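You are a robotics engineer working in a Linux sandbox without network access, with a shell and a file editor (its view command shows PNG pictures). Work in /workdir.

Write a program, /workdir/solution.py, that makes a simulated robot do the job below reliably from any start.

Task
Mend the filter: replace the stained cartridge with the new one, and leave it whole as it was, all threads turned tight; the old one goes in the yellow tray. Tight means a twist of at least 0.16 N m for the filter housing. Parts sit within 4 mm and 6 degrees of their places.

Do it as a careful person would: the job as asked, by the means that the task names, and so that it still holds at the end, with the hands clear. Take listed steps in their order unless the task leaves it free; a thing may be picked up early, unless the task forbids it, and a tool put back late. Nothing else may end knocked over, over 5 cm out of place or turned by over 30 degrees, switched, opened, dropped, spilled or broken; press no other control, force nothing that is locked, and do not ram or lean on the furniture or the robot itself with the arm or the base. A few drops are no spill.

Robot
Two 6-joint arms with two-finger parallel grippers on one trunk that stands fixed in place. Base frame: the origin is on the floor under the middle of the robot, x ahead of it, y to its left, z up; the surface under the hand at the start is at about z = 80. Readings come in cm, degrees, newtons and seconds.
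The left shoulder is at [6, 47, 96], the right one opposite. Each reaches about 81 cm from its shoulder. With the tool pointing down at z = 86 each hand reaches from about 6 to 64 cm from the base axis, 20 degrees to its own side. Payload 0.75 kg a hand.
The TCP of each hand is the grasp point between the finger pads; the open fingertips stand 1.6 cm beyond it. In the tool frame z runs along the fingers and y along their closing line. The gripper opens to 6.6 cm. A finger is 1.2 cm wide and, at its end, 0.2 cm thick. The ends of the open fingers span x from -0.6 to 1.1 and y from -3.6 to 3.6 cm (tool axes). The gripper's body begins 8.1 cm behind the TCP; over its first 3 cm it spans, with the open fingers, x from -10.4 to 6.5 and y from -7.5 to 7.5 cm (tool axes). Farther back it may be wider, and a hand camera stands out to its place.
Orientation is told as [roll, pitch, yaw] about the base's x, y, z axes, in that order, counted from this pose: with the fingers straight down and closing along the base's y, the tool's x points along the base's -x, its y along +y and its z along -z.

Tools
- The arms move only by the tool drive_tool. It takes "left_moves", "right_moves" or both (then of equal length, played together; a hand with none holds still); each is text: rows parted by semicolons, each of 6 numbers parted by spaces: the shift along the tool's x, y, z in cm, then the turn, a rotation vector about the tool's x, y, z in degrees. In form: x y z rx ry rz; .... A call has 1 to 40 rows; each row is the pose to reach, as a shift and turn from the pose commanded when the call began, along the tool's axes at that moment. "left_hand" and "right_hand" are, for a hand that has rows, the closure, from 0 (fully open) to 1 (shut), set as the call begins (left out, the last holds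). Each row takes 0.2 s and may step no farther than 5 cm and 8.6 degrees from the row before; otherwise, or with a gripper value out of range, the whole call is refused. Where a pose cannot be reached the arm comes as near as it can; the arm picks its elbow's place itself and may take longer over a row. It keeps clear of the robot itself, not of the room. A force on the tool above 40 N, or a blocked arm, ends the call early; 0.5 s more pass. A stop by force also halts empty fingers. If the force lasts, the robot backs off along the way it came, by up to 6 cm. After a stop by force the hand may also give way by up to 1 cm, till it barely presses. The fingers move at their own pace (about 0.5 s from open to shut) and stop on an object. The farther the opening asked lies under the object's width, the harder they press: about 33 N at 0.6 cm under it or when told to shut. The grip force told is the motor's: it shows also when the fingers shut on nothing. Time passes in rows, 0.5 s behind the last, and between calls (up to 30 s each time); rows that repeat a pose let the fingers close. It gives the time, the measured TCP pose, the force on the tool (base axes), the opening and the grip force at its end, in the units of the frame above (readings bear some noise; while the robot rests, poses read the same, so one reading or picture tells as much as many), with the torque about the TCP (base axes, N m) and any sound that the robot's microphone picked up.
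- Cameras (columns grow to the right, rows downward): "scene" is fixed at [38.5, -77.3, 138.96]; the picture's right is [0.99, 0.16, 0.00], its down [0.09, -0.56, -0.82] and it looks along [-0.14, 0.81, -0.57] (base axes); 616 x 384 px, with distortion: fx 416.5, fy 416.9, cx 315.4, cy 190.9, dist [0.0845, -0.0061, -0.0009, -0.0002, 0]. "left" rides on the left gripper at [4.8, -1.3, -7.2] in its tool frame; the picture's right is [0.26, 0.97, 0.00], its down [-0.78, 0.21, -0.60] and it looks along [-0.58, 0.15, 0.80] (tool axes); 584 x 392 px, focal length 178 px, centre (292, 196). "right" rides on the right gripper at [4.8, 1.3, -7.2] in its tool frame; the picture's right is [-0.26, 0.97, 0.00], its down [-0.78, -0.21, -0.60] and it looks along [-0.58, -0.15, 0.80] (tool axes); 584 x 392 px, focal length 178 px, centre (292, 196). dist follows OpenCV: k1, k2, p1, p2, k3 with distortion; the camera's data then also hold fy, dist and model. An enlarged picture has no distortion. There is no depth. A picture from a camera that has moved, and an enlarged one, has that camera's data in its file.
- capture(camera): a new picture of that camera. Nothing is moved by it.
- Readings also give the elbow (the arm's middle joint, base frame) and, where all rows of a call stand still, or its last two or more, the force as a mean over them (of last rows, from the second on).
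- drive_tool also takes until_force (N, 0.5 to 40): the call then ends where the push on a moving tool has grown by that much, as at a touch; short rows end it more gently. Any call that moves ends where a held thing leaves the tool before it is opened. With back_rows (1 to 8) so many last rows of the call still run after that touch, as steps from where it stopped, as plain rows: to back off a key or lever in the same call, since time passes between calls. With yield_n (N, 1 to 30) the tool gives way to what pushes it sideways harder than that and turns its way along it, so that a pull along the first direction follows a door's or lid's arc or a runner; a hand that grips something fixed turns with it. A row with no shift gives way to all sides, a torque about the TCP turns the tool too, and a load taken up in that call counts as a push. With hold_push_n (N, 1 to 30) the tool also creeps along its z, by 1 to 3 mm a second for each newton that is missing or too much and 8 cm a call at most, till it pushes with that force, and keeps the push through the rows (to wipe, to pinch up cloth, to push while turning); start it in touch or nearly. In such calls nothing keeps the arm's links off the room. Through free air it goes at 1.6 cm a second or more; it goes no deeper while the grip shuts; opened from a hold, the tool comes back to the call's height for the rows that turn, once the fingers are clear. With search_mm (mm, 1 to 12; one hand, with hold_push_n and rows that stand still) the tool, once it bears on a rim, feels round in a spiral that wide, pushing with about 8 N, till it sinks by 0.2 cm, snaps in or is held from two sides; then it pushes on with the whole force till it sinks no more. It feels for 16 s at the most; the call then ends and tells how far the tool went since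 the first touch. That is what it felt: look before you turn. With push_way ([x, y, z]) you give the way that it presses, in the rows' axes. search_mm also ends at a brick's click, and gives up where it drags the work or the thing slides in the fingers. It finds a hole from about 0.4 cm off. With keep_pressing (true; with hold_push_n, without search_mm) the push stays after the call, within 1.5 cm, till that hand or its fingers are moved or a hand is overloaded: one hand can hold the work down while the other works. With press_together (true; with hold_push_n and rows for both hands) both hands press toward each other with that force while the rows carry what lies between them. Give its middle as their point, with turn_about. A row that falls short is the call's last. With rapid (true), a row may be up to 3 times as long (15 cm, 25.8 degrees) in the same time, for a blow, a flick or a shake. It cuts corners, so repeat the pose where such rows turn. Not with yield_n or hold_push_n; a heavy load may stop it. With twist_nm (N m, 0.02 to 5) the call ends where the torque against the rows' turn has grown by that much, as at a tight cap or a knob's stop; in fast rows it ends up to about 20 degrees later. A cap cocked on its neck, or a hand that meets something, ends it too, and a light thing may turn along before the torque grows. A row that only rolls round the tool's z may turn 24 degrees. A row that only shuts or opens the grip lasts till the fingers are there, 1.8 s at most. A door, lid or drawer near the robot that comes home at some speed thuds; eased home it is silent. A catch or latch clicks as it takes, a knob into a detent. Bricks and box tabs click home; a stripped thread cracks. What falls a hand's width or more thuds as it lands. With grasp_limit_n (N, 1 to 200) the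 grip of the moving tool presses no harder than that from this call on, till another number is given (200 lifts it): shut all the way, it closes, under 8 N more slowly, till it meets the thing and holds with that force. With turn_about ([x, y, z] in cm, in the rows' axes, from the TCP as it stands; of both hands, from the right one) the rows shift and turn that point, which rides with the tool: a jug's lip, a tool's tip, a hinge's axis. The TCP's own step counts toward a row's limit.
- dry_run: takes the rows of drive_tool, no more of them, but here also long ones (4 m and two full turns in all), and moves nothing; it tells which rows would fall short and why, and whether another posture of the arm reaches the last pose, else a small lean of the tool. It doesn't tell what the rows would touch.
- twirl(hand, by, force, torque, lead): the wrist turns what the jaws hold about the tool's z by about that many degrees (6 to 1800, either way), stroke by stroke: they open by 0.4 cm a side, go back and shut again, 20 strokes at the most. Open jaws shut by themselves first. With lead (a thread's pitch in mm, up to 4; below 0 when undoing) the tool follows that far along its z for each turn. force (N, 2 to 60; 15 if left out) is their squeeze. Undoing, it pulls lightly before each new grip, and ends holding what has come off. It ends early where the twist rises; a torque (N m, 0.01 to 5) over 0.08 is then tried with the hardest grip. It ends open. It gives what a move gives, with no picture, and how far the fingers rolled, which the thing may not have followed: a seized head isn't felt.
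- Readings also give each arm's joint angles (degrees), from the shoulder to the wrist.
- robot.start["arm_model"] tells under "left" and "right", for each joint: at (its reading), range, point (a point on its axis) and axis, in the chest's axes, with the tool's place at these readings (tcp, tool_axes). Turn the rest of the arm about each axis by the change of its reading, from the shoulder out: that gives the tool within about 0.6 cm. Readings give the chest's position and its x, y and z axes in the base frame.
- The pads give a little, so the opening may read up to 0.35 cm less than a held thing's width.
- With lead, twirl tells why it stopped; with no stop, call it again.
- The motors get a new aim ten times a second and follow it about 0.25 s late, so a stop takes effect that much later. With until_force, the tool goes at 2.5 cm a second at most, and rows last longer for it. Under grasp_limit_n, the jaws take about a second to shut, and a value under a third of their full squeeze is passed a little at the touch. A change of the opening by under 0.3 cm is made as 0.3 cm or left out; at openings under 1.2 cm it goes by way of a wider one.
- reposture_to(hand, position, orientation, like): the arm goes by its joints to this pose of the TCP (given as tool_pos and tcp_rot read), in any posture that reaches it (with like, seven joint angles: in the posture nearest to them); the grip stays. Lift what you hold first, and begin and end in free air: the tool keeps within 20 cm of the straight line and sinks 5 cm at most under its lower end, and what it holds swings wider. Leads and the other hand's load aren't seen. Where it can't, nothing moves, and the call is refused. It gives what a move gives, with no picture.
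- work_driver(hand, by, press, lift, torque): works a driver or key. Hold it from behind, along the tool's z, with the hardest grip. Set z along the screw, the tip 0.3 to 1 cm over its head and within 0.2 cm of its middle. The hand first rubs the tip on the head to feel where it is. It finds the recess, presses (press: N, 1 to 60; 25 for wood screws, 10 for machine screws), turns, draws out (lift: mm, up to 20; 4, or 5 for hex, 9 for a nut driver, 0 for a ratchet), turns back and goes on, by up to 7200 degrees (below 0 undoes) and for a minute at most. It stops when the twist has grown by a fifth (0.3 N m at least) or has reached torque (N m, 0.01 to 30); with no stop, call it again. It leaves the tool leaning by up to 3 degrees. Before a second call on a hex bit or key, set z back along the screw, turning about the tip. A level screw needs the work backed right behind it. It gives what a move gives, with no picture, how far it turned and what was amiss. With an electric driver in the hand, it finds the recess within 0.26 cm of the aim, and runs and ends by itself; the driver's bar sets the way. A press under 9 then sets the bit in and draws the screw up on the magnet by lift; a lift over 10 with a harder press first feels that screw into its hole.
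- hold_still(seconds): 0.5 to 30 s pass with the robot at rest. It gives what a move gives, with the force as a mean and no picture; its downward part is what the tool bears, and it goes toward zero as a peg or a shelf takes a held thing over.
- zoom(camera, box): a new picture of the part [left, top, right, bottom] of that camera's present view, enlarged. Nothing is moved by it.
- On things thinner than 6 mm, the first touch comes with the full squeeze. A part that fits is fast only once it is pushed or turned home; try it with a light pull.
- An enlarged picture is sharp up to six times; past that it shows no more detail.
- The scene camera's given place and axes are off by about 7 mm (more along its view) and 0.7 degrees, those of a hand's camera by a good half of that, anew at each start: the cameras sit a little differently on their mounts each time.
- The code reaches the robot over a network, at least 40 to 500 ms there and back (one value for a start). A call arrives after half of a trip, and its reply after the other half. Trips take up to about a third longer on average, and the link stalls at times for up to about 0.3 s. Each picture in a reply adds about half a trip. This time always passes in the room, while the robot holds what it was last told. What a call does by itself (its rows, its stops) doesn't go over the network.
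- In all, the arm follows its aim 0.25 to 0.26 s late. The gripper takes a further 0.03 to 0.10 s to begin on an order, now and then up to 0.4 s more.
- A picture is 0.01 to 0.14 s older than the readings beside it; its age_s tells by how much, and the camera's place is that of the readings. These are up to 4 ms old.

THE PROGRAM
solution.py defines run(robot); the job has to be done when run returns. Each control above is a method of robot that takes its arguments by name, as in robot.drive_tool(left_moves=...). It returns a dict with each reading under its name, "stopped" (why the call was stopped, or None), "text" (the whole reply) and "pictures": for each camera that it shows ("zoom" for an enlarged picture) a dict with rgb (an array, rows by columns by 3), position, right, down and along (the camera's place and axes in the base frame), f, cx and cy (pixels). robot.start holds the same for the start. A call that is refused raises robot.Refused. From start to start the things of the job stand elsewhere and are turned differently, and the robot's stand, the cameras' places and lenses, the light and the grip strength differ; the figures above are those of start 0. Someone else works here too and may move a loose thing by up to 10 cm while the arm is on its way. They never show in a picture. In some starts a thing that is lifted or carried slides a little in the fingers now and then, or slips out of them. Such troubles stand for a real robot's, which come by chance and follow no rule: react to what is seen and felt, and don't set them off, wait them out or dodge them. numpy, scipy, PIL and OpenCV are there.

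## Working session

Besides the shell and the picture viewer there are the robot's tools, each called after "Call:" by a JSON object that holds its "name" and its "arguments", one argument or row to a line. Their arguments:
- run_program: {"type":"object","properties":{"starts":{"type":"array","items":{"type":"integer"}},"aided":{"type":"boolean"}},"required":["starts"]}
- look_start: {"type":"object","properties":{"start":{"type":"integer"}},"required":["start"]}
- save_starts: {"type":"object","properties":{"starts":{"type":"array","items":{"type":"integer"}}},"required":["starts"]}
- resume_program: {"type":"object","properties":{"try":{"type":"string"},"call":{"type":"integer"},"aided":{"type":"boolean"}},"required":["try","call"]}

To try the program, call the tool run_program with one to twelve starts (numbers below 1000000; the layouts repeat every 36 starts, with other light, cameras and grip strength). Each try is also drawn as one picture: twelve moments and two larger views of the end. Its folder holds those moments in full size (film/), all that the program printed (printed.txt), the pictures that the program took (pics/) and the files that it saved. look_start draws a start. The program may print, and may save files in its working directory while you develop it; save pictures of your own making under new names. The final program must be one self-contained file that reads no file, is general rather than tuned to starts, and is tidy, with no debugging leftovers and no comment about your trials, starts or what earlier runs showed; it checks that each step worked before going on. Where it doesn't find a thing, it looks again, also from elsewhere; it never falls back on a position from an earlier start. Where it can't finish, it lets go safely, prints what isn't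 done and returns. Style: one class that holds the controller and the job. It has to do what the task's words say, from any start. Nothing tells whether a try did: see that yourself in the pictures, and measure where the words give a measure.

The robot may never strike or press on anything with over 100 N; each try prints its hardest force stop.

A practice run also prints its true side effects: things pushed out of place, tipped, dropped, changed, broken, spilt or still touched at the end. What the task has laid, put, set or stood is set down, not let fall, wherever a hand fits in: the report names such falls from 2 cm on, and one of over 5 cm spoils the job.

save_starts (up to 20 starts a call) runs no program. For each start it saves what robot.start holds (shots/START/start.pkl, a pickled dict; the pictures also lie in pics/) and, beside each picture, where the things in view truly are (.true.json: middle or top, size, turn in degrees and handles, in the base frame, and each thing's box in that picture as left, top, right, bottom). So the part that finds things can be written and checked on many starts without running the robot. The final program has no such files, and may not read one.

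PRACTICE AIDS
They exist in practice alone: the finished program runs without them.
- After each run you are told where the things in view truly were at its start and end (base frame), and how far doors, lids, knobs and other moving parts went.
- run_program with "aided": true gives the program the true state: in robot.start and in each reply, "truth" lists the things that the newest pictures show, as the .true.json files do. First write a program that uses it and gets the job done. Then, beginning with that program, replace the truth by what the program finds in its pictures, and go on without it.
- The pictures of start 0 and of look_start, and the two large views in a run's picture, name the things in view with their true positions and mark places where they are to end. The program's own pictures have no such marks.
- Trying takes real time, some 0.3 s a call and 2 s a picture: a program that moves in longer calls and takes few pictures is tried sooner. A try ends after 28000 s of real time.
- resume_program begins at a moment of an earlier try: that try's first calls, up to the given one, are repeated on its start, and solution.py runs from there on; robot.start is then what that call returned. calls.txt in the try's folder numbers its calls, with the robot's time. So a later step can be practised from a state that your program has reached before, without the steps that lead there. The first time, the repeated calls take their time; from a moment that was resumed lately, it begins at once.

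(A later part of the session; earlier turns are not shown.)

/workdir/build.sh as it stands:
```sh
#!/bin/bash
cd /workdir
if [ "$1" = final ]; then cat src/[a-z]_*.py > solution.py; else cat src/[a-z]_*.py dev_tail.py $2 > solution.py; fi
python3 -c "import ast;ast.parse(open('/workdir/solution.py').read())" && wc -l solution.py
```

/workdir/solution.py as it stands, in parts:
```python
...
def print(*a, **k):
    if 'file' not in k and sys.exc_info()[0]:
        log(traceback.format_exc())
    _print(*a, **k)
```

```bash
cd /workdir; sed -n 1,400p src/d_job.py
```

```text
# ---------------------------------------------------------------- the job

class FilterMender:
    """Works with one hand at a time while the other one watches.

    The arms' readings are off by degrees, so every picture is first placed on a chart of the counter's grain.
    That tells where the cameras, the hands and the parts truly are; all poses here are in the chart's frame."""

    def __init__(self, robot):
        self.robot = robot
        self.arms = [make_arm(robot.start, hand) for hand in ('left', 'right')]
        self.scene = make_view(robot.start['pictures']['scene'], False)
        self.housing, self.old, self.new, self.tray, self.boss, self.plate = make_parts()
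        self.chart = self.bare = self.front_edge = self.tight_height = None
        self.clutter = np.zeros((0, 4))
        self.note(robot.start)

    def run(self):
        steps = [('find the filter, the new cartridge and the tray', self.survey),
                 ('unscrew the housing and set it aside', self.take_housing_off),
                 ('put the stained cartridge in the tray', lambda: self.transfer(self.old, self.tray_place)),
                 ('fit the new cartridge', lambda: self.transfer(self.new, self.cartridge_seat)),
                 ('put the housing back', lambda: self.transfer(self.housing, self.housing_seat)),
                 ('screw the housing tight', lambda: self.persist(self.screw_tight))]
        try:
            while steps:
                steps[0][1]()
                steps.pop(0)
            print('The filter is mended.')
        except Exception as trouble:
            print(f'Stopped: {trouble}. Not done: ' + '; '.join(name for name, _ in steps) + '.')
        for arm in self.arms:
            try:
                self.let_go(arm)
                self.watch(arm, self.seat() if self.plate.pose else MIDDLE)
            except (InterruptedError, self.robot.Refused) as trouble:
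                print(f'The {arm.hand} hand could not withdraw: {trouble}.')

    def persist(self, action, *arguments):
        """Do something; if it is interrupted, let go and begin again."""
        for _ in range(3):
            try:
                return action(*arguments)
            except InterruptedError:
                self.recover()
        return action(*arguments)

    def recover(self):
        for arm in self.arms:
            with suppress(InterruptedError):
                self.let_go(arm)

    # ------------------------------------------------------------ moving

    def note(self, reply):
        for arm in self.arms:
            pose = read_pose(reply, arm.hand)
            arm.angles = solve(arm, pose, np.array(reply[arm.hand + '_joint angles'], float)[JOINTS])
            arm.width = reply[arm.hand + '_gripper_width']
            arm.twist = reply[arm.hand + '_ft_torque'] @ pose[1][:, 2]

    def tool(self, arm):
        return true_tool(arm, arm.angles, arm.errors)

    def send(self, arm, aims, **options):
        """Aim the joints at these angles, one row each; rows that would be too long are split."""
        rows = []
        for before, after in zip([arm.aim] + aims, aims):
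            shift, swing = between(chain(arm, before)[0], chain(arm, after)[0])
            count = int(max(np.linalg.norm(shift) / 4.5, np.linalg.norm(turn_vector(swing)) / 7.5)) + 1
            rows += list(np.linspace(before, after, count + 1)[1:])
        while rows:
            batch, rows, origin = rows[:22], rows[22:], chain(arm, arm.aim)[0]
            steps = [between(origin, chain(arm, aim)[0]) for aim in batch]
            text = '; '.join(' '.join(f'{value:.4f}' for value in (*shift, *turn_vector(swing))) for shift, swing in steps)
            reply = self.robot.drive_tool(**{arm.hand + '_moves': text}, **options)
            self.note(reply)
            arm.aim = arm.angles if reply['stopped'] else batch[-1]
            if reply['stopped']:
                raise InterruptedError(reply['stopped'])
            if 'out of reach' in reply['text']:
                with suppress(self.robot.Refused):
                    self.reset_aim(arm)
                raise InterruptedError(f'the {arm.hand} hand falls short')

    def reset_aim(self, arm):
        """Rows count from the commanded pose, which no reading tells; this makes it a known one."""
        pos, rot = chain(arm, arm.angles)[0]
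        orientation = Rotation.from_matrix(rot @ TOOL_DOWN).as_euler('xyz', degrees=True)
        arm.aim = arm.angles
        self.note(self.robot.reposture_to(hand=arm.hand, position=pos.tolist(), orientation=orientation.tolist(),
                                          like=np.insert(arm.angles, 2, 0).tolist()))

    def drive(self, arm, poses, free=False, **options):
        """Lead the hand through true poses, each moving joint aimed ahead by its lag. In free air the lags are learnt."""
        path = [arm.angles]
        for pose in poses:
            path.append(true_angles(arm, pose, path[-1]))
        reached, way, aims = arm.angles, np.zeros(6), []
        for angles in path[1:]:
            moved = np.abs(angles - reached) > JOINT_GRAIN
            way = np.where(moved, np.sign(angles - reached), way)
            reached = np.where(moved, angles, reached)
            aims.append(angles + np.choose(way.astype(int) + 1, [arm.lag[0], arm.lag.mean(0), arm.lag[1]]))
        self.send(arm, aims + [aims[-1], path[-1] + arm.lag.mean(0)], **options)
        if free:
            lag = arm.lag + 0.35 * np.array([way < 0, way > 0]) * np.clip(path[-1] - arm.angles, -0.6, 0.6)
            arm.lag = np.clip(lag, LAG - LAG_DOUBT, LAG + LAG_DOUBT)

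    def go(self, arm, pose, within=0.1, pace=1.0):
        """Glide to a pose through free air and close in on it; a held part is placed by its foot."""
        self.drive(arm, glide(arm, self.tool(arm), pose, pace), free=True)
        point = arm.hold if arm.load else (np.zeros(3), UPRIGHT)
        for attempt in range(16):
            off = np.linalg.norm((join(pose, point)[0] - join(self.tool(arm), point)[0]) * [1, 1, 0.6])
            if off < within * (1 + attempt / 12):
                return
            if attempt > 3 and off > 1.2:
                raise InterruptedError(f'the {arm.hand} hand does not get where it should')
            self.drive(arm, [pose], free=True)

    def travel(self, arm, pose, within=0.2):
        """Go to a pose, over the top of things if it is not straight above or below."""
        here = self.tool(arm)
        if np.linalg.norm((pose[0] - here[0])[:2]) > 2 or np.linalg.norm(turn_vector(pose[1] @ here[1].T)) > 15:
            height = self.safe_height(arm, glide(arm, here, pose)) if arm.load else TRAVEL_HEIGHT
            for end in (here, pose):
                if end[0][2] < height - 0.5:
                    self.go(arm, raised(end, height - end[0][2]) if arm.load else overhead(arm, end), within=0.6)
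        self.go(arm, pose, within)

    def sink(self, arm, pose, press):
        """Lower the load in short steps to about a pose, till the aim lies by press under where something holds it up."""
        pos, rot = pose
        for height in np.arange(self.tool(arm)[0][2] - pos[2] - 0.35, -4.0, -0.35):
            self.drive(arm, [(pos + (height + 0.15) * UP, rot), (pos + height * UP, rot)])
            if self.tool(arm)[0][2] - pos[2] - height > press:
                break
        self.relax(arm)
        deeper = max(0.0, pos[2] - self.tool(arm)[0][2])
        arm.hold = between(self.tool(arm), raised(self.held(arm), deeper))

    def relax(self, arm):
        """Aim the joints at where they are, so that the hand presses on nothing."""
        self.send(arm, [arm.angles + arm.lag.mean(0)] * 2)

    def jaws(self, arm, closure):
        self.send(arm, [arm.aim], **{arm.hand + '_hand': closure})

    def grip(self, arm, width):
        self.jaws(arm, 1.0)
        if abs(arm.width - width) > 0.5:
            raise InterruptedError(f'the {arm.hand} fingers did not close on their part')

    def let_go(self, arm):
        """Set down what the hand still holds where it came from, open the fingers and rise clear."""
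        for _ in range(3):
            if arm.load and arm.width > 2:
                with suppress(InterruptedError):
                    self.travel(arm, raised(arm.origin, max(self.tool(arm)[0][2] - arm.origin[0][2], 2)))
                    self.sink(arm, arm.origin, 0.4)
                    break
        arm.load = None
        if arm.width < OPEN - 0.3:
            self.jaws(arm, 0.0)
        if self.tool(arm)[0][2] < TRAVEL_HEIGHT - 1:
            self.go(arm, overhead(arm, self.tool(arm)), within=0.6)

    def watch(self, arm, *sites):
        """Stand back from the nearest of the sites, with the camera on it."""
        site = min(sites, key=lambda point: np.linalg.norm(point[:2] - arm.shoulder[:2]))
        way = site[:2] - arm.shoulder[:2]
        point = arm.shoulder[:2] + unit(way) * np.clip(np.linalg.norm(way) - 20, 22, 55)
        pose = gripping(np.r_[point, TRAVEL_HEIGHT], bearing(arm, site), 35)
        if np.linalg.norm(pose[0] - self.tool(arm)[0]) > 3:
            self.let_go(arm)
            self.travel(arm, pose, within=1.0)

    def make_way(self, arm, *sites):
        """Have the other hand watch the sites where this one is to work."""
        other = self.arms[arm is self.arms[0]]
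        gaps = [np.linalg.norm((point - other.shoulder)[:2]) for point in (self.tool(arm)[0], *sites)]
        if gaps[0] < min(gaps[1:]) - 2:
            self.watch(arm, *sites, self.tool(other)[0])
        self.watch(other, *sites)

    # ------------------------------------------------------------ seeing

    def picture(self, arm, picture):
        """A picture as a view. That of a hand's camera also tells where the arm has come to rest."""
        view = make_view(picture, arm is not None)
        if arm:
            arm.angles = solve(arm, join((view.pos, view.rot), between(arm.mount, (np.zeros(3), UPRIGHT))), arm.angles)
        return view

    def capture(self, arm):
        """A hand's picture at the pose where the arm's model puts it."""
        view = self.picture(arm, self.robot.capture(camera=arm.hand)['pictures'][arm.hand])
        return posed(view, *true_camera(arm, arm.angles, arm.errors))

    def fix(self, arm):
        """Take a hand's picture and refine the arm's model by its true pose. Tells whether that was found."""
        guess = self.capture(arm)
        view = locate(guess, self.chart, lost=False) or locate(guess, self.chart, lost=True)
        if view is not None:
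            arm.fixes = [fix for fix in arm.fixes if np.abs(fix[0] - arm.angles).max() > 2] + [(arm.angles, view)]
            self.calibrate(arm)
        arm.camera, arm.camera_at = view or guess, arm.angles
        return view is not None

    def calibrate(self, arm):
        arm.errors = least_squares(lambda errors: fix_misfit(arm, errors), arm.errors, max_nfev=8).x

    def zoom(self, arm, site, radius):
        """An enlarged picture of a site from a hand's camera or the scene's, or None if that does not face it."""
        camera = arm.camera if arm else self.scene
        centre = project(camera, site)
        if not in_picture(camera, centre):
            return None
        half = radius * camera.f[0] / ((site - camera.pos) @ camera.rot[:, 2])
        box = np.r_[np.maximum(centre - half, 0), np.minimum(centre + half, camera.rgb.shape[1::-1])]
        reply = self.robot.zoom(camera=arm.hand if arm else 'scene', box=[int(edge) for edge in box])
        view = self.picture(arm, reply['pictures']['zoom'])
        pose = camera.pos, camera.rot
        if arm:
            pose = join(pose, between(*(true_camera(arm, angles, arm.errors) for angles in (arm.camera_at, arm.angles))))
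        return posed(view, *pose)

    def look(self, site=None, radius=10.0):
        """A view from each camera: of a site, or of the whole workplace."""
        views = [self.zoom(None, *((MIDDLE, 36.0) if site is None else (site, radius)))]
        for arm in self.arms:
            wide = site is None or np.linalg.norm(site - true_camera(arm, arm.angles, arm.errors)[0]) < 2 * radius
            if wide or np.abs(arm.angles - arm.camera_at).max() > 2:
                self.fix(arm)
            views.append(arm.camera if wide else self.zoom(arm, site, radius))
        return [self.mask_fingers(view) for view in views if view is not None]

    def look_at(self, part):
        return self.look(along(part, 0.5), max(part.top / 2, part.radius) + 3)

    def mask_fingers(self, view):
        fingers = [pos + finger(arm.width, side) @ rot.T
                   for arm in self.arms for pos, rot in [self.tool(arm)] for side in (-1, 1)]
        view.hidden = [corners for corners in fingers if ((corners - view.pos) @ view.rot[:, 2]).min() > 0.5]
        return view

    def measure(self, part, guesses, views, anywhere=False, freedom=None, frame=None):
        """The pose near one of the guesses that the views bear out best, or None if they bear out none.

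        A part that may be anywhere has to show well in two views."""
        fits = []
        for guess in guesses:
            slack = freedom or (part.freedom if upright(guess) else [1.5, 1.5, 0.7, 6, 6, 15])
            pose, shares = fit_part(part, guess, views, slack, 1.5 if anywhere else 0.8, frame)
            second, best = np.sort(np.r_[0, shares])[-2:]
            if best + second > self.proof_needed(part, pose) and second > 0.4 if anywhere else best + second > 0.75:
                fits.append((sum(shares), pose))
        return max(fits, key=lambda fit: fit[0])[1] if fits else None

    def proof_needed(self, part, pose):
        """How well two views must show a part in a pose: better amid the clutter, and no view will do where it cannot rest."""
        if self.front_edge is None:
            return PROOF
        point = pose[0] if upright(pose) else pose[0] + part.top / 2 * pose[1][:, 2] - part.radius * UP
        from_base = distances(point[None], self.base_posts()).min()
        lowest = PLATE_TOP if from_base < -1 else COUNTER
        highest = PLATE_TOP if from_base < (12 if upright(pose) else 3) else COUNTER
        if not lowest - 0.7 < point[2] < highest + 2 or point[0] < self.front_edge or np.linalg.norm(point - MIDDLE) > 48:
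            return np.inf
        return PROOF + 0.4 * (distances(point[None], self.clutter).min(initial=0) < -1)

    def search(self, part, views):
        """A part's pose anywhere in the views, or None. Once the work has begun it may also have fallen over."""
        levels = [COUNTER] if part is self.tray else [PLATE_TOP] if part is self.boss else [COUNTER, PLATE_TOP + part.rest]
        guesses = likely_places(part, views, [(level, UPRIGHT) for level in levels])
        if part is self.tray:
            guesses = [(pos, turn([0, 0, yaw])) for pos, _ in guesses[:3] for yaw in (0, 45, 90, 135)]
        elif part is not self.boss and self.tight_height:
            stances = [(level + part.radius, lying(azimuth)) for level in (COUNTER, PLATE_TOP) for azimuth in range(0, 360, 15)]
            fallen = [(self.proof_needed(part, pose), pose) for pose in likely_places(part, views, stances, 300)]
            guesses.append((self.seat() + part.rest * UP, UPRIGHT))
            guesses += [pose for proof, pose in fallen if proof == PROOF][:12]
            guesses += [pose for proof, pose in fallen if PROOF < proof < np.inf][:6]
        return self.measure(part, guesses, views, anywhere=True)

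    def confirm(self, part, views=None):
        """A part's pose if it is about where it was last seen, else None."""
        if part.pose is None:
            return self.search(part, views) if views else None
        guesses = [straightened(part.pose)] if upright(part.pose) else [part.pose, reversed_ends(part)]
        return self.measure(part, guesses, views or self.look_at(part))

    def find(self, part, views=None):
        """Bring a part's pose up to date: look where it was, then everywhere, then from elsewhere.

        Tells whether it was about where it had been, with the hands left as they were."""
        before, pose = part.pose, views and self.confirm(part, views)
        for aside in (None, 0, 18, -18):
            if aside is not None:
                self.look_from_elsewhere(aside)
            pose = pose or self.confirm(part) or self.search(part, self.look())
            if pose:
                part.pose = pose
                return aside is None and before is not None and np.linalg.norm(pose[0] - before[0]) < 1.0
        raise RuntimeError(f'the {part.name} is nowhere to be seen')

    def look_from_elsewhere(self, aside):
        site = (self.seat() if self.plate.pose else MIDDLE) + [0, aside, 0]
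        busy = [self.tool(arm)[0] for arm in self.arms if arm.load]
        for arm in sorted(self.arms, key=lambda arm: -aside * arm.shoulder[1]):
            if not arm.load:
                self.watch(arm, site, *busy)

    def survey(self):
        """Chart the counter from several poses of both hands, learn the arms' errors and find the parts."""
        rounds = [((33, 27, 107), 35, 0), ((30, 22, 107), -105, 0), ((37, 24, 105), -50, 30), ((30, 22, 106), -35, 10)]
        shots = []
        for arm in self.arms:
            self.reset_aim(arm)
        for number, (point, heading, lean) in enumerate(rounds):
            for arm, side in zip(self.arms, (1, -1)):
                self.travel(arm, gripping(np.array(point) * [1.0, side, 1.0], heading * side, lean), within=1.0)
            if number == 0:
                overview = self.zoom(None, MIDDLE, 32.0)
            shots += [(arm, arm.angles, self.mask_fingers(self.capture(arm))) for arm in self.arms]
        views, placed = [overview], []
        for _ in range(2):
            for shot in [shot for shot in shots if not any(shot is done for done in placed)]:
                view = locate(shot[2], draw_chart(views), lost=True)
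                if view is not None:
                    views.append(view)
                    placed.append(shot)
        if any(sum(shot[0] is arm for shot in placed) < 2 for arm in self.arms):
            raise RuntimeError('the hands\' cameras do not find their place over the counter')
        for _ in range(2):
            views = adjust(views, [overview] + [shot[2] for shot in placed], [(0.7, 0.5)] + [(0.8, 4.0)] * len(placed))
        self.adopt(views, placed)
        self.find(self.housing, views)
        for arm in self.arms:
            self.watch(arm, self.housing.pose[0])
            if self.fix(arm):
                views.append(self.mask_fingers(arm.camera))
                placed.append((arm, arm.angles, arm.camera))
        scale = self.true_scale()
        views = [rescaled(view, scale) for view in views]
        self.adopt(views, placed)
        self.bare = bare_counter(views)
        self.find(self.new, views)
        self.find(self.tray, views)
        foot = np.r_[self.housing.pose[0][:2], PLATE_TOP]
        yaw = min(range(0, 360, 5), key=lambda yaw: room_at(
            self.bare, foot + 0.9 * self.plate.pieces[0] @ turn([0, 0, yaw]).T).mean())
        self.plate.pose = fit_part(self.plate, (foot, turn([0, 0, yaw])), views, self.plate.freedom, 1.5)[0]
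        width = self.bare.mean(1)
        self.front_edge = CHART_ORIGIN[0] + CELL * np.argmax(width > 0.3 * width.max())
        cells = CHART_POINTS[::16, ::16][self.bare[::16, ::16] == 0]
        cells = cells[(cells[:, 0] > self.front_edge + 3) & (distances(cells, self.posts()).min(1) > 3.5)]
        self.clutter = np.c_[cells[:, :2], np.tile([2.0, CLUTTER_TOP], (len(cells), 1))]

    def true_scale(self):
        """By how much the chart has to be stretched for the housing to stand at its known height."""
        self.find(self.housing)
        views, scale = self.look_at(self.housing), 1.0
        height = np.mean([arm.camera.pos[2] for arm in self.arms]) - COUNTER + 5
        for _ in range(5):
            self.housing.pose = fit_part(self.housing, self.housing.pose, [rescaled(view, scale) for view in views],
                                         self.housing.freedom, 0.5)[0]
            scale = np.clip(scale + (PLATE_TOP - self.housing.pose[0][2]) / height, 0.95, 1.05)
        return scale

    def adopt(self, views, shots):
        """Take these views, the scene camera's first, as the truth that later pictures are placed by."""
        self.chart = draw_chart(views)
        self.scene = posed(self.scene, views[0].pos, views[0].rot)
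        for arm in self.arms:
            arm.fixes = [(shot[1], view) for shot, view in zip(shots, views[1:]) if shot[0] is arm]
            arm.camera_at, arm.camera = arm.fixes[-1]
            self.calibrate(arm)
            self.calibrate(arm)

    def seat(self):
        return self.plate.pose[0]

    def move_seat(self, part):
        """The base is loose, so its place follows from whatever was last seen on it."""
        if not upright(part.pose) or part.pose[0][2] < PLATE_TOP - 1:
            raise RuntimeError(f'the {part.name} is no longer on the base')
        foot, axes = np.r_[part.pose[0][:2], PLATE_TOP], self.plate.pose[1]
        if np.linalg.norm(foot - self.seat()) > 2:
            guesses = [(foot, turn([0, 0, yaw]) @ axes) for yaw in range(-60, 61, 20)]
            axes = (self.measure(self.plate, guesses, self.look(foot, 14.0), anywhere=True) or self.plate.pose)[1]
        self.plate.pose = foot, axes

    # ------------------------------------------------------------ planning

    def base_posts(self):
        seat, axes = self.plate.pose
```

```bash
cd /workdir; sed -n 401,770p src/d_job.py
```

```text
        return np.c_[seat[:2] + BASE_POSTS[:, :2] @ axes[:2, :2].T, BASE_POSTS[:, 2:]]

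    def posts(self, without=None, around=None):
        """What is in the way, as upright posts, leaving out a part and whatever stands right at a point."""
        posts = [[*along(part, share)[:2], part.radius, summit(part)] for share in (0.2, 0.5, 0.8)
                 for part in (self.housing, self.old, self.new) if part is not without and part.pose]
        posts.append([*self.tray.pose[0][:2], 7.0, summit(self.tray)])
        posts = np.r_[posts, self.base_posts(), self.clutter]
        return posts if around is None else posts[np.linalg.norm(posts[:, :2] - around[:2], axis=1) > 1]

    def safe_height(self, arm, poses):
        """The least height of the TCP at which, in all these poses, the hand and its load pass over everything."""
        posts, heights = self.posts(arm.load), []
        shape = np.r_[FINGERS, PALM, arm.hold[0] + arm.load.points @ arm.hold[1].T]
        for pos, rot in poses:
            points = np.r_[pos[:2], 0] + shape @ rot.T
            ground = np.where(distances(points, posts) < ROOM, posts[:, 3], COUNTER + 1).max(1)
            heights.append((ground + ROOM - points[:, 2]).max())
        return max(heights)

    def approach(self, arm, part, foot, lean):
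        """The cost and the heading of the best way to hold a part at a place and at carrying height above it."""
        posts = self.posts(part, foot)
        headings = bearing(arm, foot) + np.array([0, 15, -15, 30, -30, 50, -50, 70, -70])
        return min((effort(arm, gripping(foot + part.grip * UP, heading, lean, part.depth), posts, CARRY_HEIGHT - foot[2]), heading)
                   for heading in headings)

    def choose(self, part, goal):
        """The arm and the lean of its fingers that suit both ends of a part's way."""
        ways = [(lean + sum(self.approach(arm, part, foot, lean)[0] for foot in (part.pose[0], goal(arm, None))), k, lean)
                for k, arm in enumerate(self.arms) for lean in range(0, 61, 5)]
        cost, k, lean = min(ways)
        if cost > 400:
            raise RuntimeError(f'the {part.name} cannot be reached')
        return self.arms[k], lean

    def parking_place(self, arm, views):
        """A bare spot of the counter near the filter, on the arm's side and out of everything's way."""
        cells = CHART_POINTS[::4, ::4].reshape(-1, 3)

        def distance(point):
            return np.linalg.norm(cells[:, :2] - point[:2], axis=1)

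        sight = unit(arm.shoulder - self.seat())
        keep_off = ((self.seat(), 14), (self.new.pose[0], 13), (self.tray.pose[0], 13), (self.base_posts()[-1], 10),
                    (self.seat() + 13 * sight, 7), ((self.seat() + self.new.pose[0]) / 2, 9))
        cost = (0.15 * distance(self.seat()) + 0.15 * distance(arm.shoulder) + 0.1 * cells[:, 0]
                + 1.5 * np.maximum(0, 6.5 - room_at(self.bare, cells)) ** 2
                + 0.3 * np.maximum(0, self.front_edge + 14 - cells[:, 0]) ** 2
                + sum(np.maximum(0, keep - distance(point)) ** 2 for point, keep in keep_off))
        return cells[np.argmin(cost)]

    def tray_place(self, arm, views):
        if views:
            self.find(self.tray, views)
        return np.r_[self.tray.pose[0][:2], TRAY_FLOOR]

    def cartridge_seat(self, arm, views):
        if views:
            pos, rot = self.held(arm)
            for view in views:
                view.hidden = [*view.hidden, pos + self.new.points @ rot.T]
            self.boss.pose = self.seat(), UPRIGHT
            self.find(self.boss, views)
            self.move_seat(self.boss)
        return self.seat() + self.new.rest * UP

    def housing_seat(self, arm, views):
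        """The housing half hides the cartridge, so a look from here counts only if it shows that the base has moved."""
        self.move_seat(self.new)
        if views and not self.find(self.new):
            self.move_seat(self.new)
        self.new.pose = self.seat() + self.new.rest * UP, UPRIGHT
        return self.seat() + THREAD_LENGTH * UP

    # ------------------------------------------------------------ carrying parts

    def held(self, arm):
        return join(self.tool(arm), arm.hold)

    def holding(self, arm, foot, heading, lean):
        """The tool's pose that stands the held part upright on a point."""
        rot = leaning(heading, lean)
        rot = turn(np.degrees(np.cross(rot @ arm.hold[1][:, 2], UP))) @ rot
        return foot - rot @ arm.hold[0], rot

    def check_hold(self, arm, views=None):
        """See how the part sits in the fingers; it may have slid."""
        part = arm.load
        views = views or self.look(self.held(arm)[0] + (part.top / 2 - 1) * UP, part.top / 2 + 4)
        pos, rot = self.held(arm)
        guesses = [(pos - slide * rot[:, 2], rot) for slide in np.arange(0, 4.1, 0.8)]
        frame = pos + part.grip * rot[:, 2], turn([0, 0, heading_and_lean(self.tool(arm)[1])[0]])
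        pose = self.measure(part, guesses, views, freedom=[0.4, 0.2, 0.6, 1.5, 3, 0.01], frame=frame)
        if pose is None:
            raise InterruptedError(f'the {part.name} is not seen in the fingers')
        arm.hold = between(self.tool(arm), pose)

    def hover(self, arm, part, heading, lean):
        """Stand above a part and look at it again. Tells whether it is still about where it was."""
        self.travel(arm, gripping(np.r_[along(part, SIDE_GRIP)[:2], summit(part) + 3.2], heading, lean))
        return self.find(part)

    def take(self, arm, part, pose):
        self.go(arm, pose, within=0.15, pace=0.3)
        self.grip(arm, part.width)
        self.relax(arm)
        arm.load, arm.origin, arm.hold = part, self.tool(arm), between(self.tool(arm), part.pose)

    def release(self, arm):
        """Open the fingers, draw them off the part that has been set down and see how it stands."""
        part, arm.load = arm.load, None
        part.pose = self.held(arm)
        self.jaws(arm, 0.0)
        pose = self.tool(arm)
        self.go(arm, raised(pose, summit(part) + 3.2 - (pose[0] + PAD_DEPTH * pose[1][:, 2])[2]), within=0.5, pace=0.3)
        self.find(part)

    def pick(self, arm, part, heading, lean):
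        """From above a part, grip it and lift it clear. Tells whether it came away."""
        foot = part.pose[0]
        pose = gripping(foot + part.grip * UP, heading, lean, part.depth)
        tips = (pose[0] + 1.6 * pose[1][:, 2])[2] - foot[2]
        self.go(arm, raised(pose, part.shoulder + 1 - tips), pace=0.6)
        self.take(arm, part, pose)
        self.drive(arm, glide(arm, arm.origin, raised(arm.origin, 1), 0.4))
        seated = foot[2] > PLATE_TOP - 1
        if part is self.housing and seated and self.tool(arm)[0][2] < arm.origin[0][2] + 0.3:
            self.let_go(arm)
            return False
        top = self.safe_height(arm, [arm.origin]) - arm.origin[0][2]
        for rise in np.r_[np.arange(3.0, top - 1 if seated else 0, 2.0), top]:
            self.drive(arm, glide(arm, self.tool(arm), raised(arm.origin, rise), 0.4), free=True)
        self.check_hold(arm)
        return True

    def carry(self, arm, part, goal, lean):
        """Bring the held part above its goal and look at both again. Gives the heading and the height above the goal."""
        for _ in range(4):
            foot = goal(arm, None)
            heading = self.approach(arm, part, foot, lean)[1]
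            pose = self.holding(arm, foot, heading, lean)
            rise = self.safe_height(arm, [pose]) - pose[0][2]
            self.travel(arm, raised(pose, rise))
            views = self.look(foot + (rise + part.top) / 2 * UP, (rise + part.top) / 2 + 4)
            self.check_hold(arm, views)
            if np.linalg.norm(goal(arm, views) - foot) < 1.5:
                return heading, rise
        raise InterruptedError(f'the place for the {part.name} does not stay where it is')

    def put(self, arm, part, goal, lean):
        """Set the held part down at its goal, trying a little aside if it rests on a rim. Tells whether it stands there."""
        for aside in 0.25 * np.array([(0, 0, 0), (-1, 0, 0), (1, 0, 0), (0, 1, 0), (0, -1, 0)]):
            heading, rise = self.carry(arm, part, goal, lean)
            foot = goal(arm, None) + aside
            seated = foot[2] > PLATE_TOP
            gap = SPIGOT_TOP + 0.6 - foot[2] if part is self.new else 1.2
            for height in np.linspace(gap, rise - 0.7, 5 if seated and part is self.housing else 1)[::-1]:
                self.go(arm, self.holding(arm, foot + height * UP, heading, lean), within=0.15, pace=0.6)
            self.check_hold(arm)
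            self.go(arm, self.holding(arm, foot + gap * UP, heading, lean), within=0.08 if seated else 0.3)
            self.sink(arm, self.holding(arm, foot, heading, lean), 0.8 if part is self.new else 0.4)
            if self.held(arm)[0][2] < foot[2] + 0.8:
                self.release(arm)
                off = part.pose[0] - foot
                return upright(part.pose) and np.linalg.norm(off[:2]) < 2.0 and abs(off[2]) < (0.35 if seated else 1.0)
        raise InterruptedError(f'the {part.name} does not go down')

    def transfer(self, part, goal):
        """Take a part to its goal; goal(arm, views) gives the place of its foot, anew if it is given views.

        Tells whether it got there; it does not if it is the housing and hangs on its thread."""
        seen = True
        for _ in range(12):
            try:
                if not seen:
                    self.find(part)
                    seen = True
                if not upright(part.pose):
                    if part is self.old and self.lies_in_tray(part):
                        return True
                    self.rescue(part)
                    continue
                arm, lean = self.choose(part, goal)
                heading = self.approach(arm, part, part.pose[0], lean)[1]
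                self.make_way(arm, part.pose[0], goal(arm, None))
                if not self.hover(arm, part, heading, lean):
                    continue
                if not self.pick(arm, part, heading, lean):
                    return False
                if self.put(arm, part, goal, lean):
                    return True
            except InterruptedError:
                self.recover()
                seen = False
        raise RuntimeError(f'the {part.name} does not get to its place')

    # ------------------------------------------------------------ parts that have fallen over

    def lies_in_tray(self, part):
        ends = (np.array([along(part, 0), along(part, 1)]) - self.tray.pose[0]) @ self.tray.pose[1]
        return (np.abs(ends) < [6.5, 5.3, 3.8]).all()

    def rescue_effort(self, arm, pose, posts):
        """As effort, but better not over the clutter at all, for its height is only a guess."""
        if max(strain(arm, pose), strain(arm, raised(pose, 6))) > 1.15:
            return np.inf
        return effort(arm, pose, posts, 6) + effort(arm, pose, self.clutter + [0, 0, 0, 12], 6) / 8

    def standing_ends(self, part, spots, posts):
        """For each grip that can stand a lying part up, the cost and the tool's pose of the best place to do so."""
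        ends = {}
        for (k, arm), (side, lean) in product(enumerate(self.arms), SIDE_GRIPS[:4]):
            poses = [gripping(spot + SIDE_GRIP * part.top * UP, bearing(arm, spot) + aside, lean + 90 * side)
                     for spot in spots for aside in (-120, -100, -80, -55, -30, 0, 30, 55, 80, 100, 120)]
            ends[k, (side, lean)] = cheapest((self.rescue_effort(arm, pose, posts), pose) for pose in poses)
        return ends

    def better_places(self, part, spots, posts, ends):
        """Poses in which a part could lie, each with the cost of standing it up from there."""
        places = []
        for spot, azimuth in product(spots, range(0, 360, 30)):
            pose = spot + part.radius * UP - SIDE_GRIP * part.top * lying(azimuth)[:, 2], lying(azimuth)
            if distances(pose[0] + np.outer([0.1, 0.9], part.top * pose[1][:, 2]), posts).min() > part.radius:
                cost = min(ends[k, grip][0] + self.rescue_effort(self.arms[k], side_grip(part, pose, *grip), posts)
                           for k, grip in ends)
                places.append((cost, pose))
        return [place for place in places if place[0] < 400]

    def plan_rescue(self, part):
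        """The arm, its grip and its last pose that best stand a lying part up, or else lay it down to suit that.

        The stained cartridge is simply laid in the tray."""
        posts, ends = self.posts(part), {}
        if part is self.old:
            middle, posts = self.tray_place(None, None) + part.radius * UP, self.posts(part, self.tray.pose[0])
            axes = [lying(turn_vector(self.tray.pose[1])[2] + yaw) for yaw in (-25, 0, 25, 155, 180, 205)]
            places = [(0, (middle - SIDE_GRIP * part.top * rot[:, 2], rot)) for rot in axes]
        else:
            spots = CHART_POINTS[::32, ::32].reshape(-1, 3)
            spots = spots[(spots[:, 0] > self.front_edge + 8) & (np.linalg.norm(spots - self.seat(), axis=1) < 35)]
            spots = spots[distances(spots, posts).min(1) > part.radius + 1.5]
            ends = self.standing_ends(part, spots, posts)
            places = self.better_places(part, spots, posts, ends)
        ways, tilt = [], np.degrees(np.arcsin(part.pose[1][2, 2]))
        for (k, arm), (side, lean) in product(enumerate(self.arms), SIDE_GRIPS):
            start = side_grip(part, part.pose, side, lean + side * tilt)
            cost = self.rescue_effort(arm, start, self.posts(part))
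            if cost < np.inf:
                lays = [(60 + later + self.rescue_effort(arm, end, posts), end)
                        for later, pose in places for end in [side_grip(part, pose, side, lean)]]
                for more, end in (cheapest(lays), ends.get((k, (side, lean)), (np.inf, None))):
                    if more < np.inf and max(strain(arm, raised(pose, 12)) for pose in glide(arm, start, end)) < 1.2:
                        ways.append((cost + more, (arm, side, lean + side * tilt, end)))
        if not ways:
            raise RuntimeError(f'the {part.name} has fallen out of reach')
        return cheapest(ways)[1]

    def rescue(self, part):
        """Lay the stained cartridge in the tray, or bring another part a step nearer to standing on the counter."""
        arm, side, lean, end = self.plan_rescue(part)
        start = side_grip(part, part.pose, side, lean)
        self.make_way(arm, start[0], wrist(arm, start), end[0], wrist(arm, end))
        if self.hover(arm, part, heading_and_lean(start[1])[0], lean):
            self.take(arm, part, side_grip(part, part.pose, side, lean))
            self.travel(arm, raised(end, 3))
            if upright(self.held(arm)):
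                self.check_hold(arm)
                end = self.holding(arm, np.r_[self.held(arm)[0][:2], COUNTER], *heading_and_lean(end[1]))
            self.go(arm, raised(end, 1.2), within=0.3)
            self.sink(arm, end, 0.4)
            self.release(arm)

    # ------------------------------------------------------------ the thread

    def take_knob(self):
        """Bring the open fingers round the housing's knob. Gives the arm, its lean and how far it turns to each side."""
        for _ in range(4):
            foot = self.housing.pose[0]
            arm = min(self.arms, key=lambda arm: np.linalg.norm(foot - arm.shoulder))
            knob, heading = foot + KNOB * UP, bearing(arm, foot)
            stances = [(lean, sweep) for lean in range(0, 46, 3) for sweep in (80, 60, 45, 30)
                       if strain(arm, gripping(knob + THREAD_LENGTH * UP, heading + sweep, lean)) < 1]
            if not stances:
                raise RuntimeError('the housing cannot be reached')
            lean, sweep = min(stances, key=lambda stance: stance[0] + 600 / stance[1])
            steep = next(lean + more for more in range(0, 90, 5)
                         if strain(arm, gripping(knob + 5 * UP, heading, lean + more)) < 0.9)
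            self.make_way(arm, foot)
            if self.hover(arm, self.housing, heading, steep):
                self.move_seat(self.housing)
                knob = self.housing.pose[0] + KNOB * UP
                self.go(arm, gripping(knob + 0.3 * UP, heading, steep), within=0.2, pace=0.5)
                return arm, lean, sweep
        raise RuntimeError('the housing does not stay in its place')

    def swing(self, arm, lean, start, end, pace, lift=(0, 0), **options):
        """Turn the hand about the housing's axis, between two headings counted from the arm's bearing."""
        knob = self.housing.pose[0] + KNOB * UP
        self.drive(arm, [gripping(knob + np.interp(share, (0, 1), lift) * UP, bearing(arm, knob) + start + share * (end - start), lean)
                         for share in eased(abs(end - start) / pace)], **options)

    def regrip(self, arm, lean, start):
        """With open fingers, go back to where a stroke starts, see where the housing is now and grip its knob."""
        heading = bearing(arm, self.seat())
        self.swing(arm, lean, heading_and_lean(self.tool(arm)[1], heading)[0] - heading, start, 7, (0.2, 0.2), free=True)
        if not self.find(self.housing):
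            raise InterruptedError('the housing is not where it was')
        self.move_seat(self.housing)
        self.go(arm, gripping(self.housing.pose[0] + KNOB * UP, heading + start, lean))
        self.grip(arm, KNOB_WIDTH)

    def unscrew(self, angle):
        """Turn the housing up in strokes, by this angle at least, and see that it has risen."""
        arm, lean, sweep = self.take_knob()
        for stroke in range(1, int(900 / sweep)):
            self.regrip(arm, lean, -sweep)
            self.tight_height = self.tight_height or self.housing.pose[0][2]
            self.swing(arm, lean, -sweep, sweep, 5)
            self.jaws(arm, 0.0)
            if 2 * sweep * stroke > angle:
                self.swing(arm, lean, sweep, 0, 7, (0.3, 0.3), free=True)
                self.find(self.housing)
                if self.housing.pose[0][2] > self.tight_height + 0.7 * THREAD_LENGTH:
                    return
        raise RuntimeError('the housing does not come loose')

    def take_housing_off(self):
        for angle in (360 * THREAD_LENGTH / THREAD_PITCH + 70, 180, 360):
            self.persist(self.unscrew, angle)
            self.old.pose = self.seat() + self.old.rest * UP, UPRIGHT
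            self.find(self.new)
            self.find(self.tray)
            if self.transfer(self.housing, self.parking_place):
                return
        raise RuntimeError('the housing does not come off its thread')

    def screw_tight(self):
        """Turn the housing down in strokes; near its seat go in small steps and read the twist after each."""
        arm, lean, sweep = self.take_knob()
        to_go, peak = 360 * THREAD_LENGTH / THREAD_PITCH, 0.0
        for _ in range(int(900 / sweep)):
            self.regrip(arm, lean, sweep)
            to_go = min(to_go, 360 * (self.housing.pose[0][2] - self.tight_height) / THREAD_PITCH)
            at, twist = sweep, 0.0
            while at > -sweep and twist < TIGHT:
                end = max(-sweep, at - max(to_go - 110, np.interp(peak, (0.1, 0.27), (8, 2))))
                self.swing(arm, lean, at, end, 5, [-0.1 - (sweep - angle) * THREAD_PITCH / 360 for angle in (at, end)])
                twist = (twist - 2 * arm.twist / np.cos(np.radians(lean))) / 3
                at, to_go, peak = end, to_go - (at - end), max(peak, twist)
            self.relax(arm)
            self.jaws(arm, 0.0)
            if twist >= TIGHT:
                self.find(self.housing)
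                if self.housing.pose[0][2] < self.tight_height + 0.15:
                    return
        raise RuntimeError('the housing does not get tight')


def run(robot):
    FilterMender(robot).run()
```

```bash
cd /workdir; awk 'length>125{print FILENAME": "FNR": "length}' src/*.py; python3 -m pyflakes --version; python3 -m pycodestyle --version
```

```text
src/b_shape.py: 24: 131
src/b_shape.py: 40: 152
src/d_job.py: 264: 127
src/d_job.py: 282: 128
src/d_job.py: 425: 132
src/d_job.py: 700: 135
python3.13: No module named pyflakes
python3.13: No module named pycodestyle
```

```bash
cd /workdir; awk 'length>120{print FILENAME":"FNR": "$0}' src/*.py; cat ed.py; cat x_topple.py; ./build.sh final; python3 - <<'E'
import ast,re
src=open('/workdir/solution.py').read()
t=ast.parse(src)
names=set()
for n in ast.walk(t):
    if isinstance(n,(ast.FunctionDef,)): names.add(n.name)
for n in t.body:
    if isinstance(n,ast.Assign):
        for x in n.targets:
            if isinstance(x,ast.Name): names.add(x.id)
for n in sorted(names):
    c=len(re.findall(r'\b'+n+r'\b',src))
    if c<2: print('unused',n)
for f in ast.walk(t):
    if isinstance(f,ast.FunctionDef):
        loads={n.id for n in ast.walk(f) if isinstance(n,ast.Name) and isinstance(n.ctx,ast.Load)}
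        st={n.id for n in ast.walk(f) if isinstance(n,ast.Name) and isinstance(n.ctx,ast.Store)}|{a.arg for a in f.args.args}
        u=st-loads-{'_','self'}
        if u: print(f.name,u)
E
```

```text
src/b_shape.py:24:                            points=points[::6], top=points[:, 2].max(), radius=np.linalg.norm(points[:, :2], axis=1).max(), **sizes)
src/b_shape.py:39:         make_part('new cartridge', 'white', [lathe((2.18, 0), (2.18, 1.2)), candle], candle_marks, standing, **candle_sizes),
src/b_shape.py:40:         make_part('tray', 'yellow', [np.r_[slab((-5.8, 5.8), (-4.55, 4.55), 1.5, 0.0), slab((-6.75, 6.75), (-5.5, 5.5), 1.8, 2.15)]], [(1.5, 4.0, 8.5)],
src/c_arm.py:93:     """0 for a pose that the arm reaches with ease, 1 and more where it is stretched or its wrist straight or overbent."""
src/c_arm.py:100:     ahead, below = np.cos(slope) * outward + np.sin(slope) * rot[2, 2], np.sin(slope) * outward - np.cos(slope) * rot[2, 2]
src/d_job.py:77:             text = '; '.join(' '.join(f'{value:.4f}' for value in (*shift, *turn_vector(swing))) for shift, swing in steps)
src/d_job.py:97:         """Lead the hand through true poses, each moving joint aimed ahead by its lag. In free air the lags are learnt."""
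src/d_job.py:135:         """Lower the load in short steps to about a pose, till the aim lies by press under where something holds it up."""
src/d_job.py:228:             pose = join(pose, between(*(true_camera(arm, angles, arm.errors) for angles in (arm.camera_at, arm.angles))))
src/d_job.py:264:         """How well two views must show a part in a pose: better amid the clutter, and no view will do where it cannot rest."""
src/d_job.py:271:         if not lowest - 0.7 < point[2] < highest + 2 or point[0] < self.front_edge or np.linalg.norm(point - MIDDLE) > 48:
src/d_job.py:277:         levels = [COUNTER] if part is self.tray else [PLATE_TOP] if part is self.boss else [COUNTER, PLATE_TOP + part.rest]
src/d_job.py:282:             stances = [(level + part.radius, lying(azimuth)) for level in (COUNTER, PLATE_TOP) for azimuth in range(0, 360, 15)]
src/d_job.py:425:         return min((effort(arm, gripping(foot + part.grip * UP, heading, lean, part.depth), posts, CARRY_HEIGHT - foot[2]), heading)
src/d_job.py:430:         ways = [(lean + sum(self.approach(arm, part, foot, lean)[0] for foot in (part.pose[0], goal(arm, None))), k, lean)
src/d_job.py:538:         """Bring the held part above its goal and look at both again. Gives the heading and the height above the goal."""
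src/d_job.py:552:         """Set the held part down at its goal, trying a little aside if it rests on a rim. Tells whether it stands there."""
src/d_job.py:677:         """Bring the open fingers round the housing's knob. Gives the arm, its lean and how far it turns to each side."""
src/d_job.py:700:         self.drive(arm, [gripping(knob + np.interp(share, (0, 1), lift) * UP, bearing(arm, knob) + start + share * (end - start), lean)
src/d_job.py:706:         self.swing(arm, lean, heading_and_lean(self.tool(arm)[1], heading)[0] - heading, start, 7, (0.2, 0.2), free=True)
def edit(p,*pairs):
    p='/workdir/'+p
    s=open(p).read()
    for a,b in pairs:
        if isinstance(a,tuple):
            i=s.index(a[0]); j=s.index(a[1],i) if a[1] else len(s); s=s[:i]+b+s[j:]
        else:
            assert s.count(a)==1,(a,s.count(a)); s=s.replace(a,b)
    open(p,'w').write(s)


def tipped(part, spot, pose, azimuth):
    R = turn(33 * np.array([-np.sin(np.radians(azimuth)), np.cos(np.radians(azimuth)), 0]))
    return spot + (part.radius * 0.55 + 0.5) * UP + R @ (pose[0] - spot), R @ pose[1]


def topple(job, part, spot, azimuth):
    """dev: carry a part to a spot and let it fall over toward an azimuth"""
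    goal = lambda arm, views: spot
    arm, lean = job.choose(part, goal)
    heading = job.approach(arm, part, part.pose[0], lean)[1]
    job.make_way(arm, part.pose[0], spot)
    job.hover(arm, part, heading, lean); job.pick(arm, part, heading, lean)
    pose = job.holding(arm, spot + 3.5 * UP, job.approach(arm, part, spot, lean)[1], lean)
    job.travel(arm, pose)
    job.go(arm, tipped(part, spot, raised(pose, -3.5), azimuth), within=0.4)
    arm.load = None; job.jaws(arm, 0.0); job.let_go(arm)
    part.pose = spot, UPRIGHT
    job.robot.hold_still(seconds=2)
    job.find(part)
    log(job.at(), '== toppled', part.name, part.pose[0], part.pose[1][:, 2], job.tr(part))


def run(robot):
    job = Dev(Spy(robot))
    rng = np.random.default_rng(int(abs(robot.start['left_tool_pos'][0]) * 100))
    real = job.transfer
    def transfer(part, goal):
        if goal != job.housing_seat:
            a, b = part.pose[0], goal(job.choose(part, goal)[0], None)
            cells = CHART_POINTS[::8, ::8].reshape(-1, 3)
            cells = cells[(cells[:, 0] > job.front_edge + 11) & (distances(cells, job.posts(part)).min(1) > 3.2)]
            for _ in range(200):
                spot = cells[np.argmin(np.linalg.norm(cells - (a + (b - a) * rng.random() + rng.normal(0, 4, 3)), axis=1))]
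                az = rng.random() * 360
                far = spot + 0.9 * part.top * lying(az)[:, 2]
                if far[0] > job.front_edge + 9 and distances(np.array([far, (far + spot) / 2]), job.posts(part)).min() > 1:
                    arm, lean = FilterMender.choose(job, part, lambda arm, views: spot)
                    pose = gripping(spot + part.grip * UP, job.approach(arm, part, spot, lean)[1], lean, part.depth)
                    if job.rescue_effort(arm, tipped(part, spot, pose, az), job.posts(part)) < 40: break
            try:
                topple(job, part, spot, az)
            except InterruptedError as e:
                log('topple failed', e)
                for arm in job.arms: job.let_go(arm)
                job.find(part)
        return real(part, goal)
    job.transfer = transfer
    try:
        job.run()
    except Exception:
        log(traceback.format_exc()); print(traceback.format_exc()[-600:])
    log('cpu', time.process_time(), 'calls', job.robot.n, 'clock', job.robot.last['clock'])
1422 solution.py
unused __init__
parking_place {'views'}
tray_place {'arm'}
housing_seat {'arm'}
```

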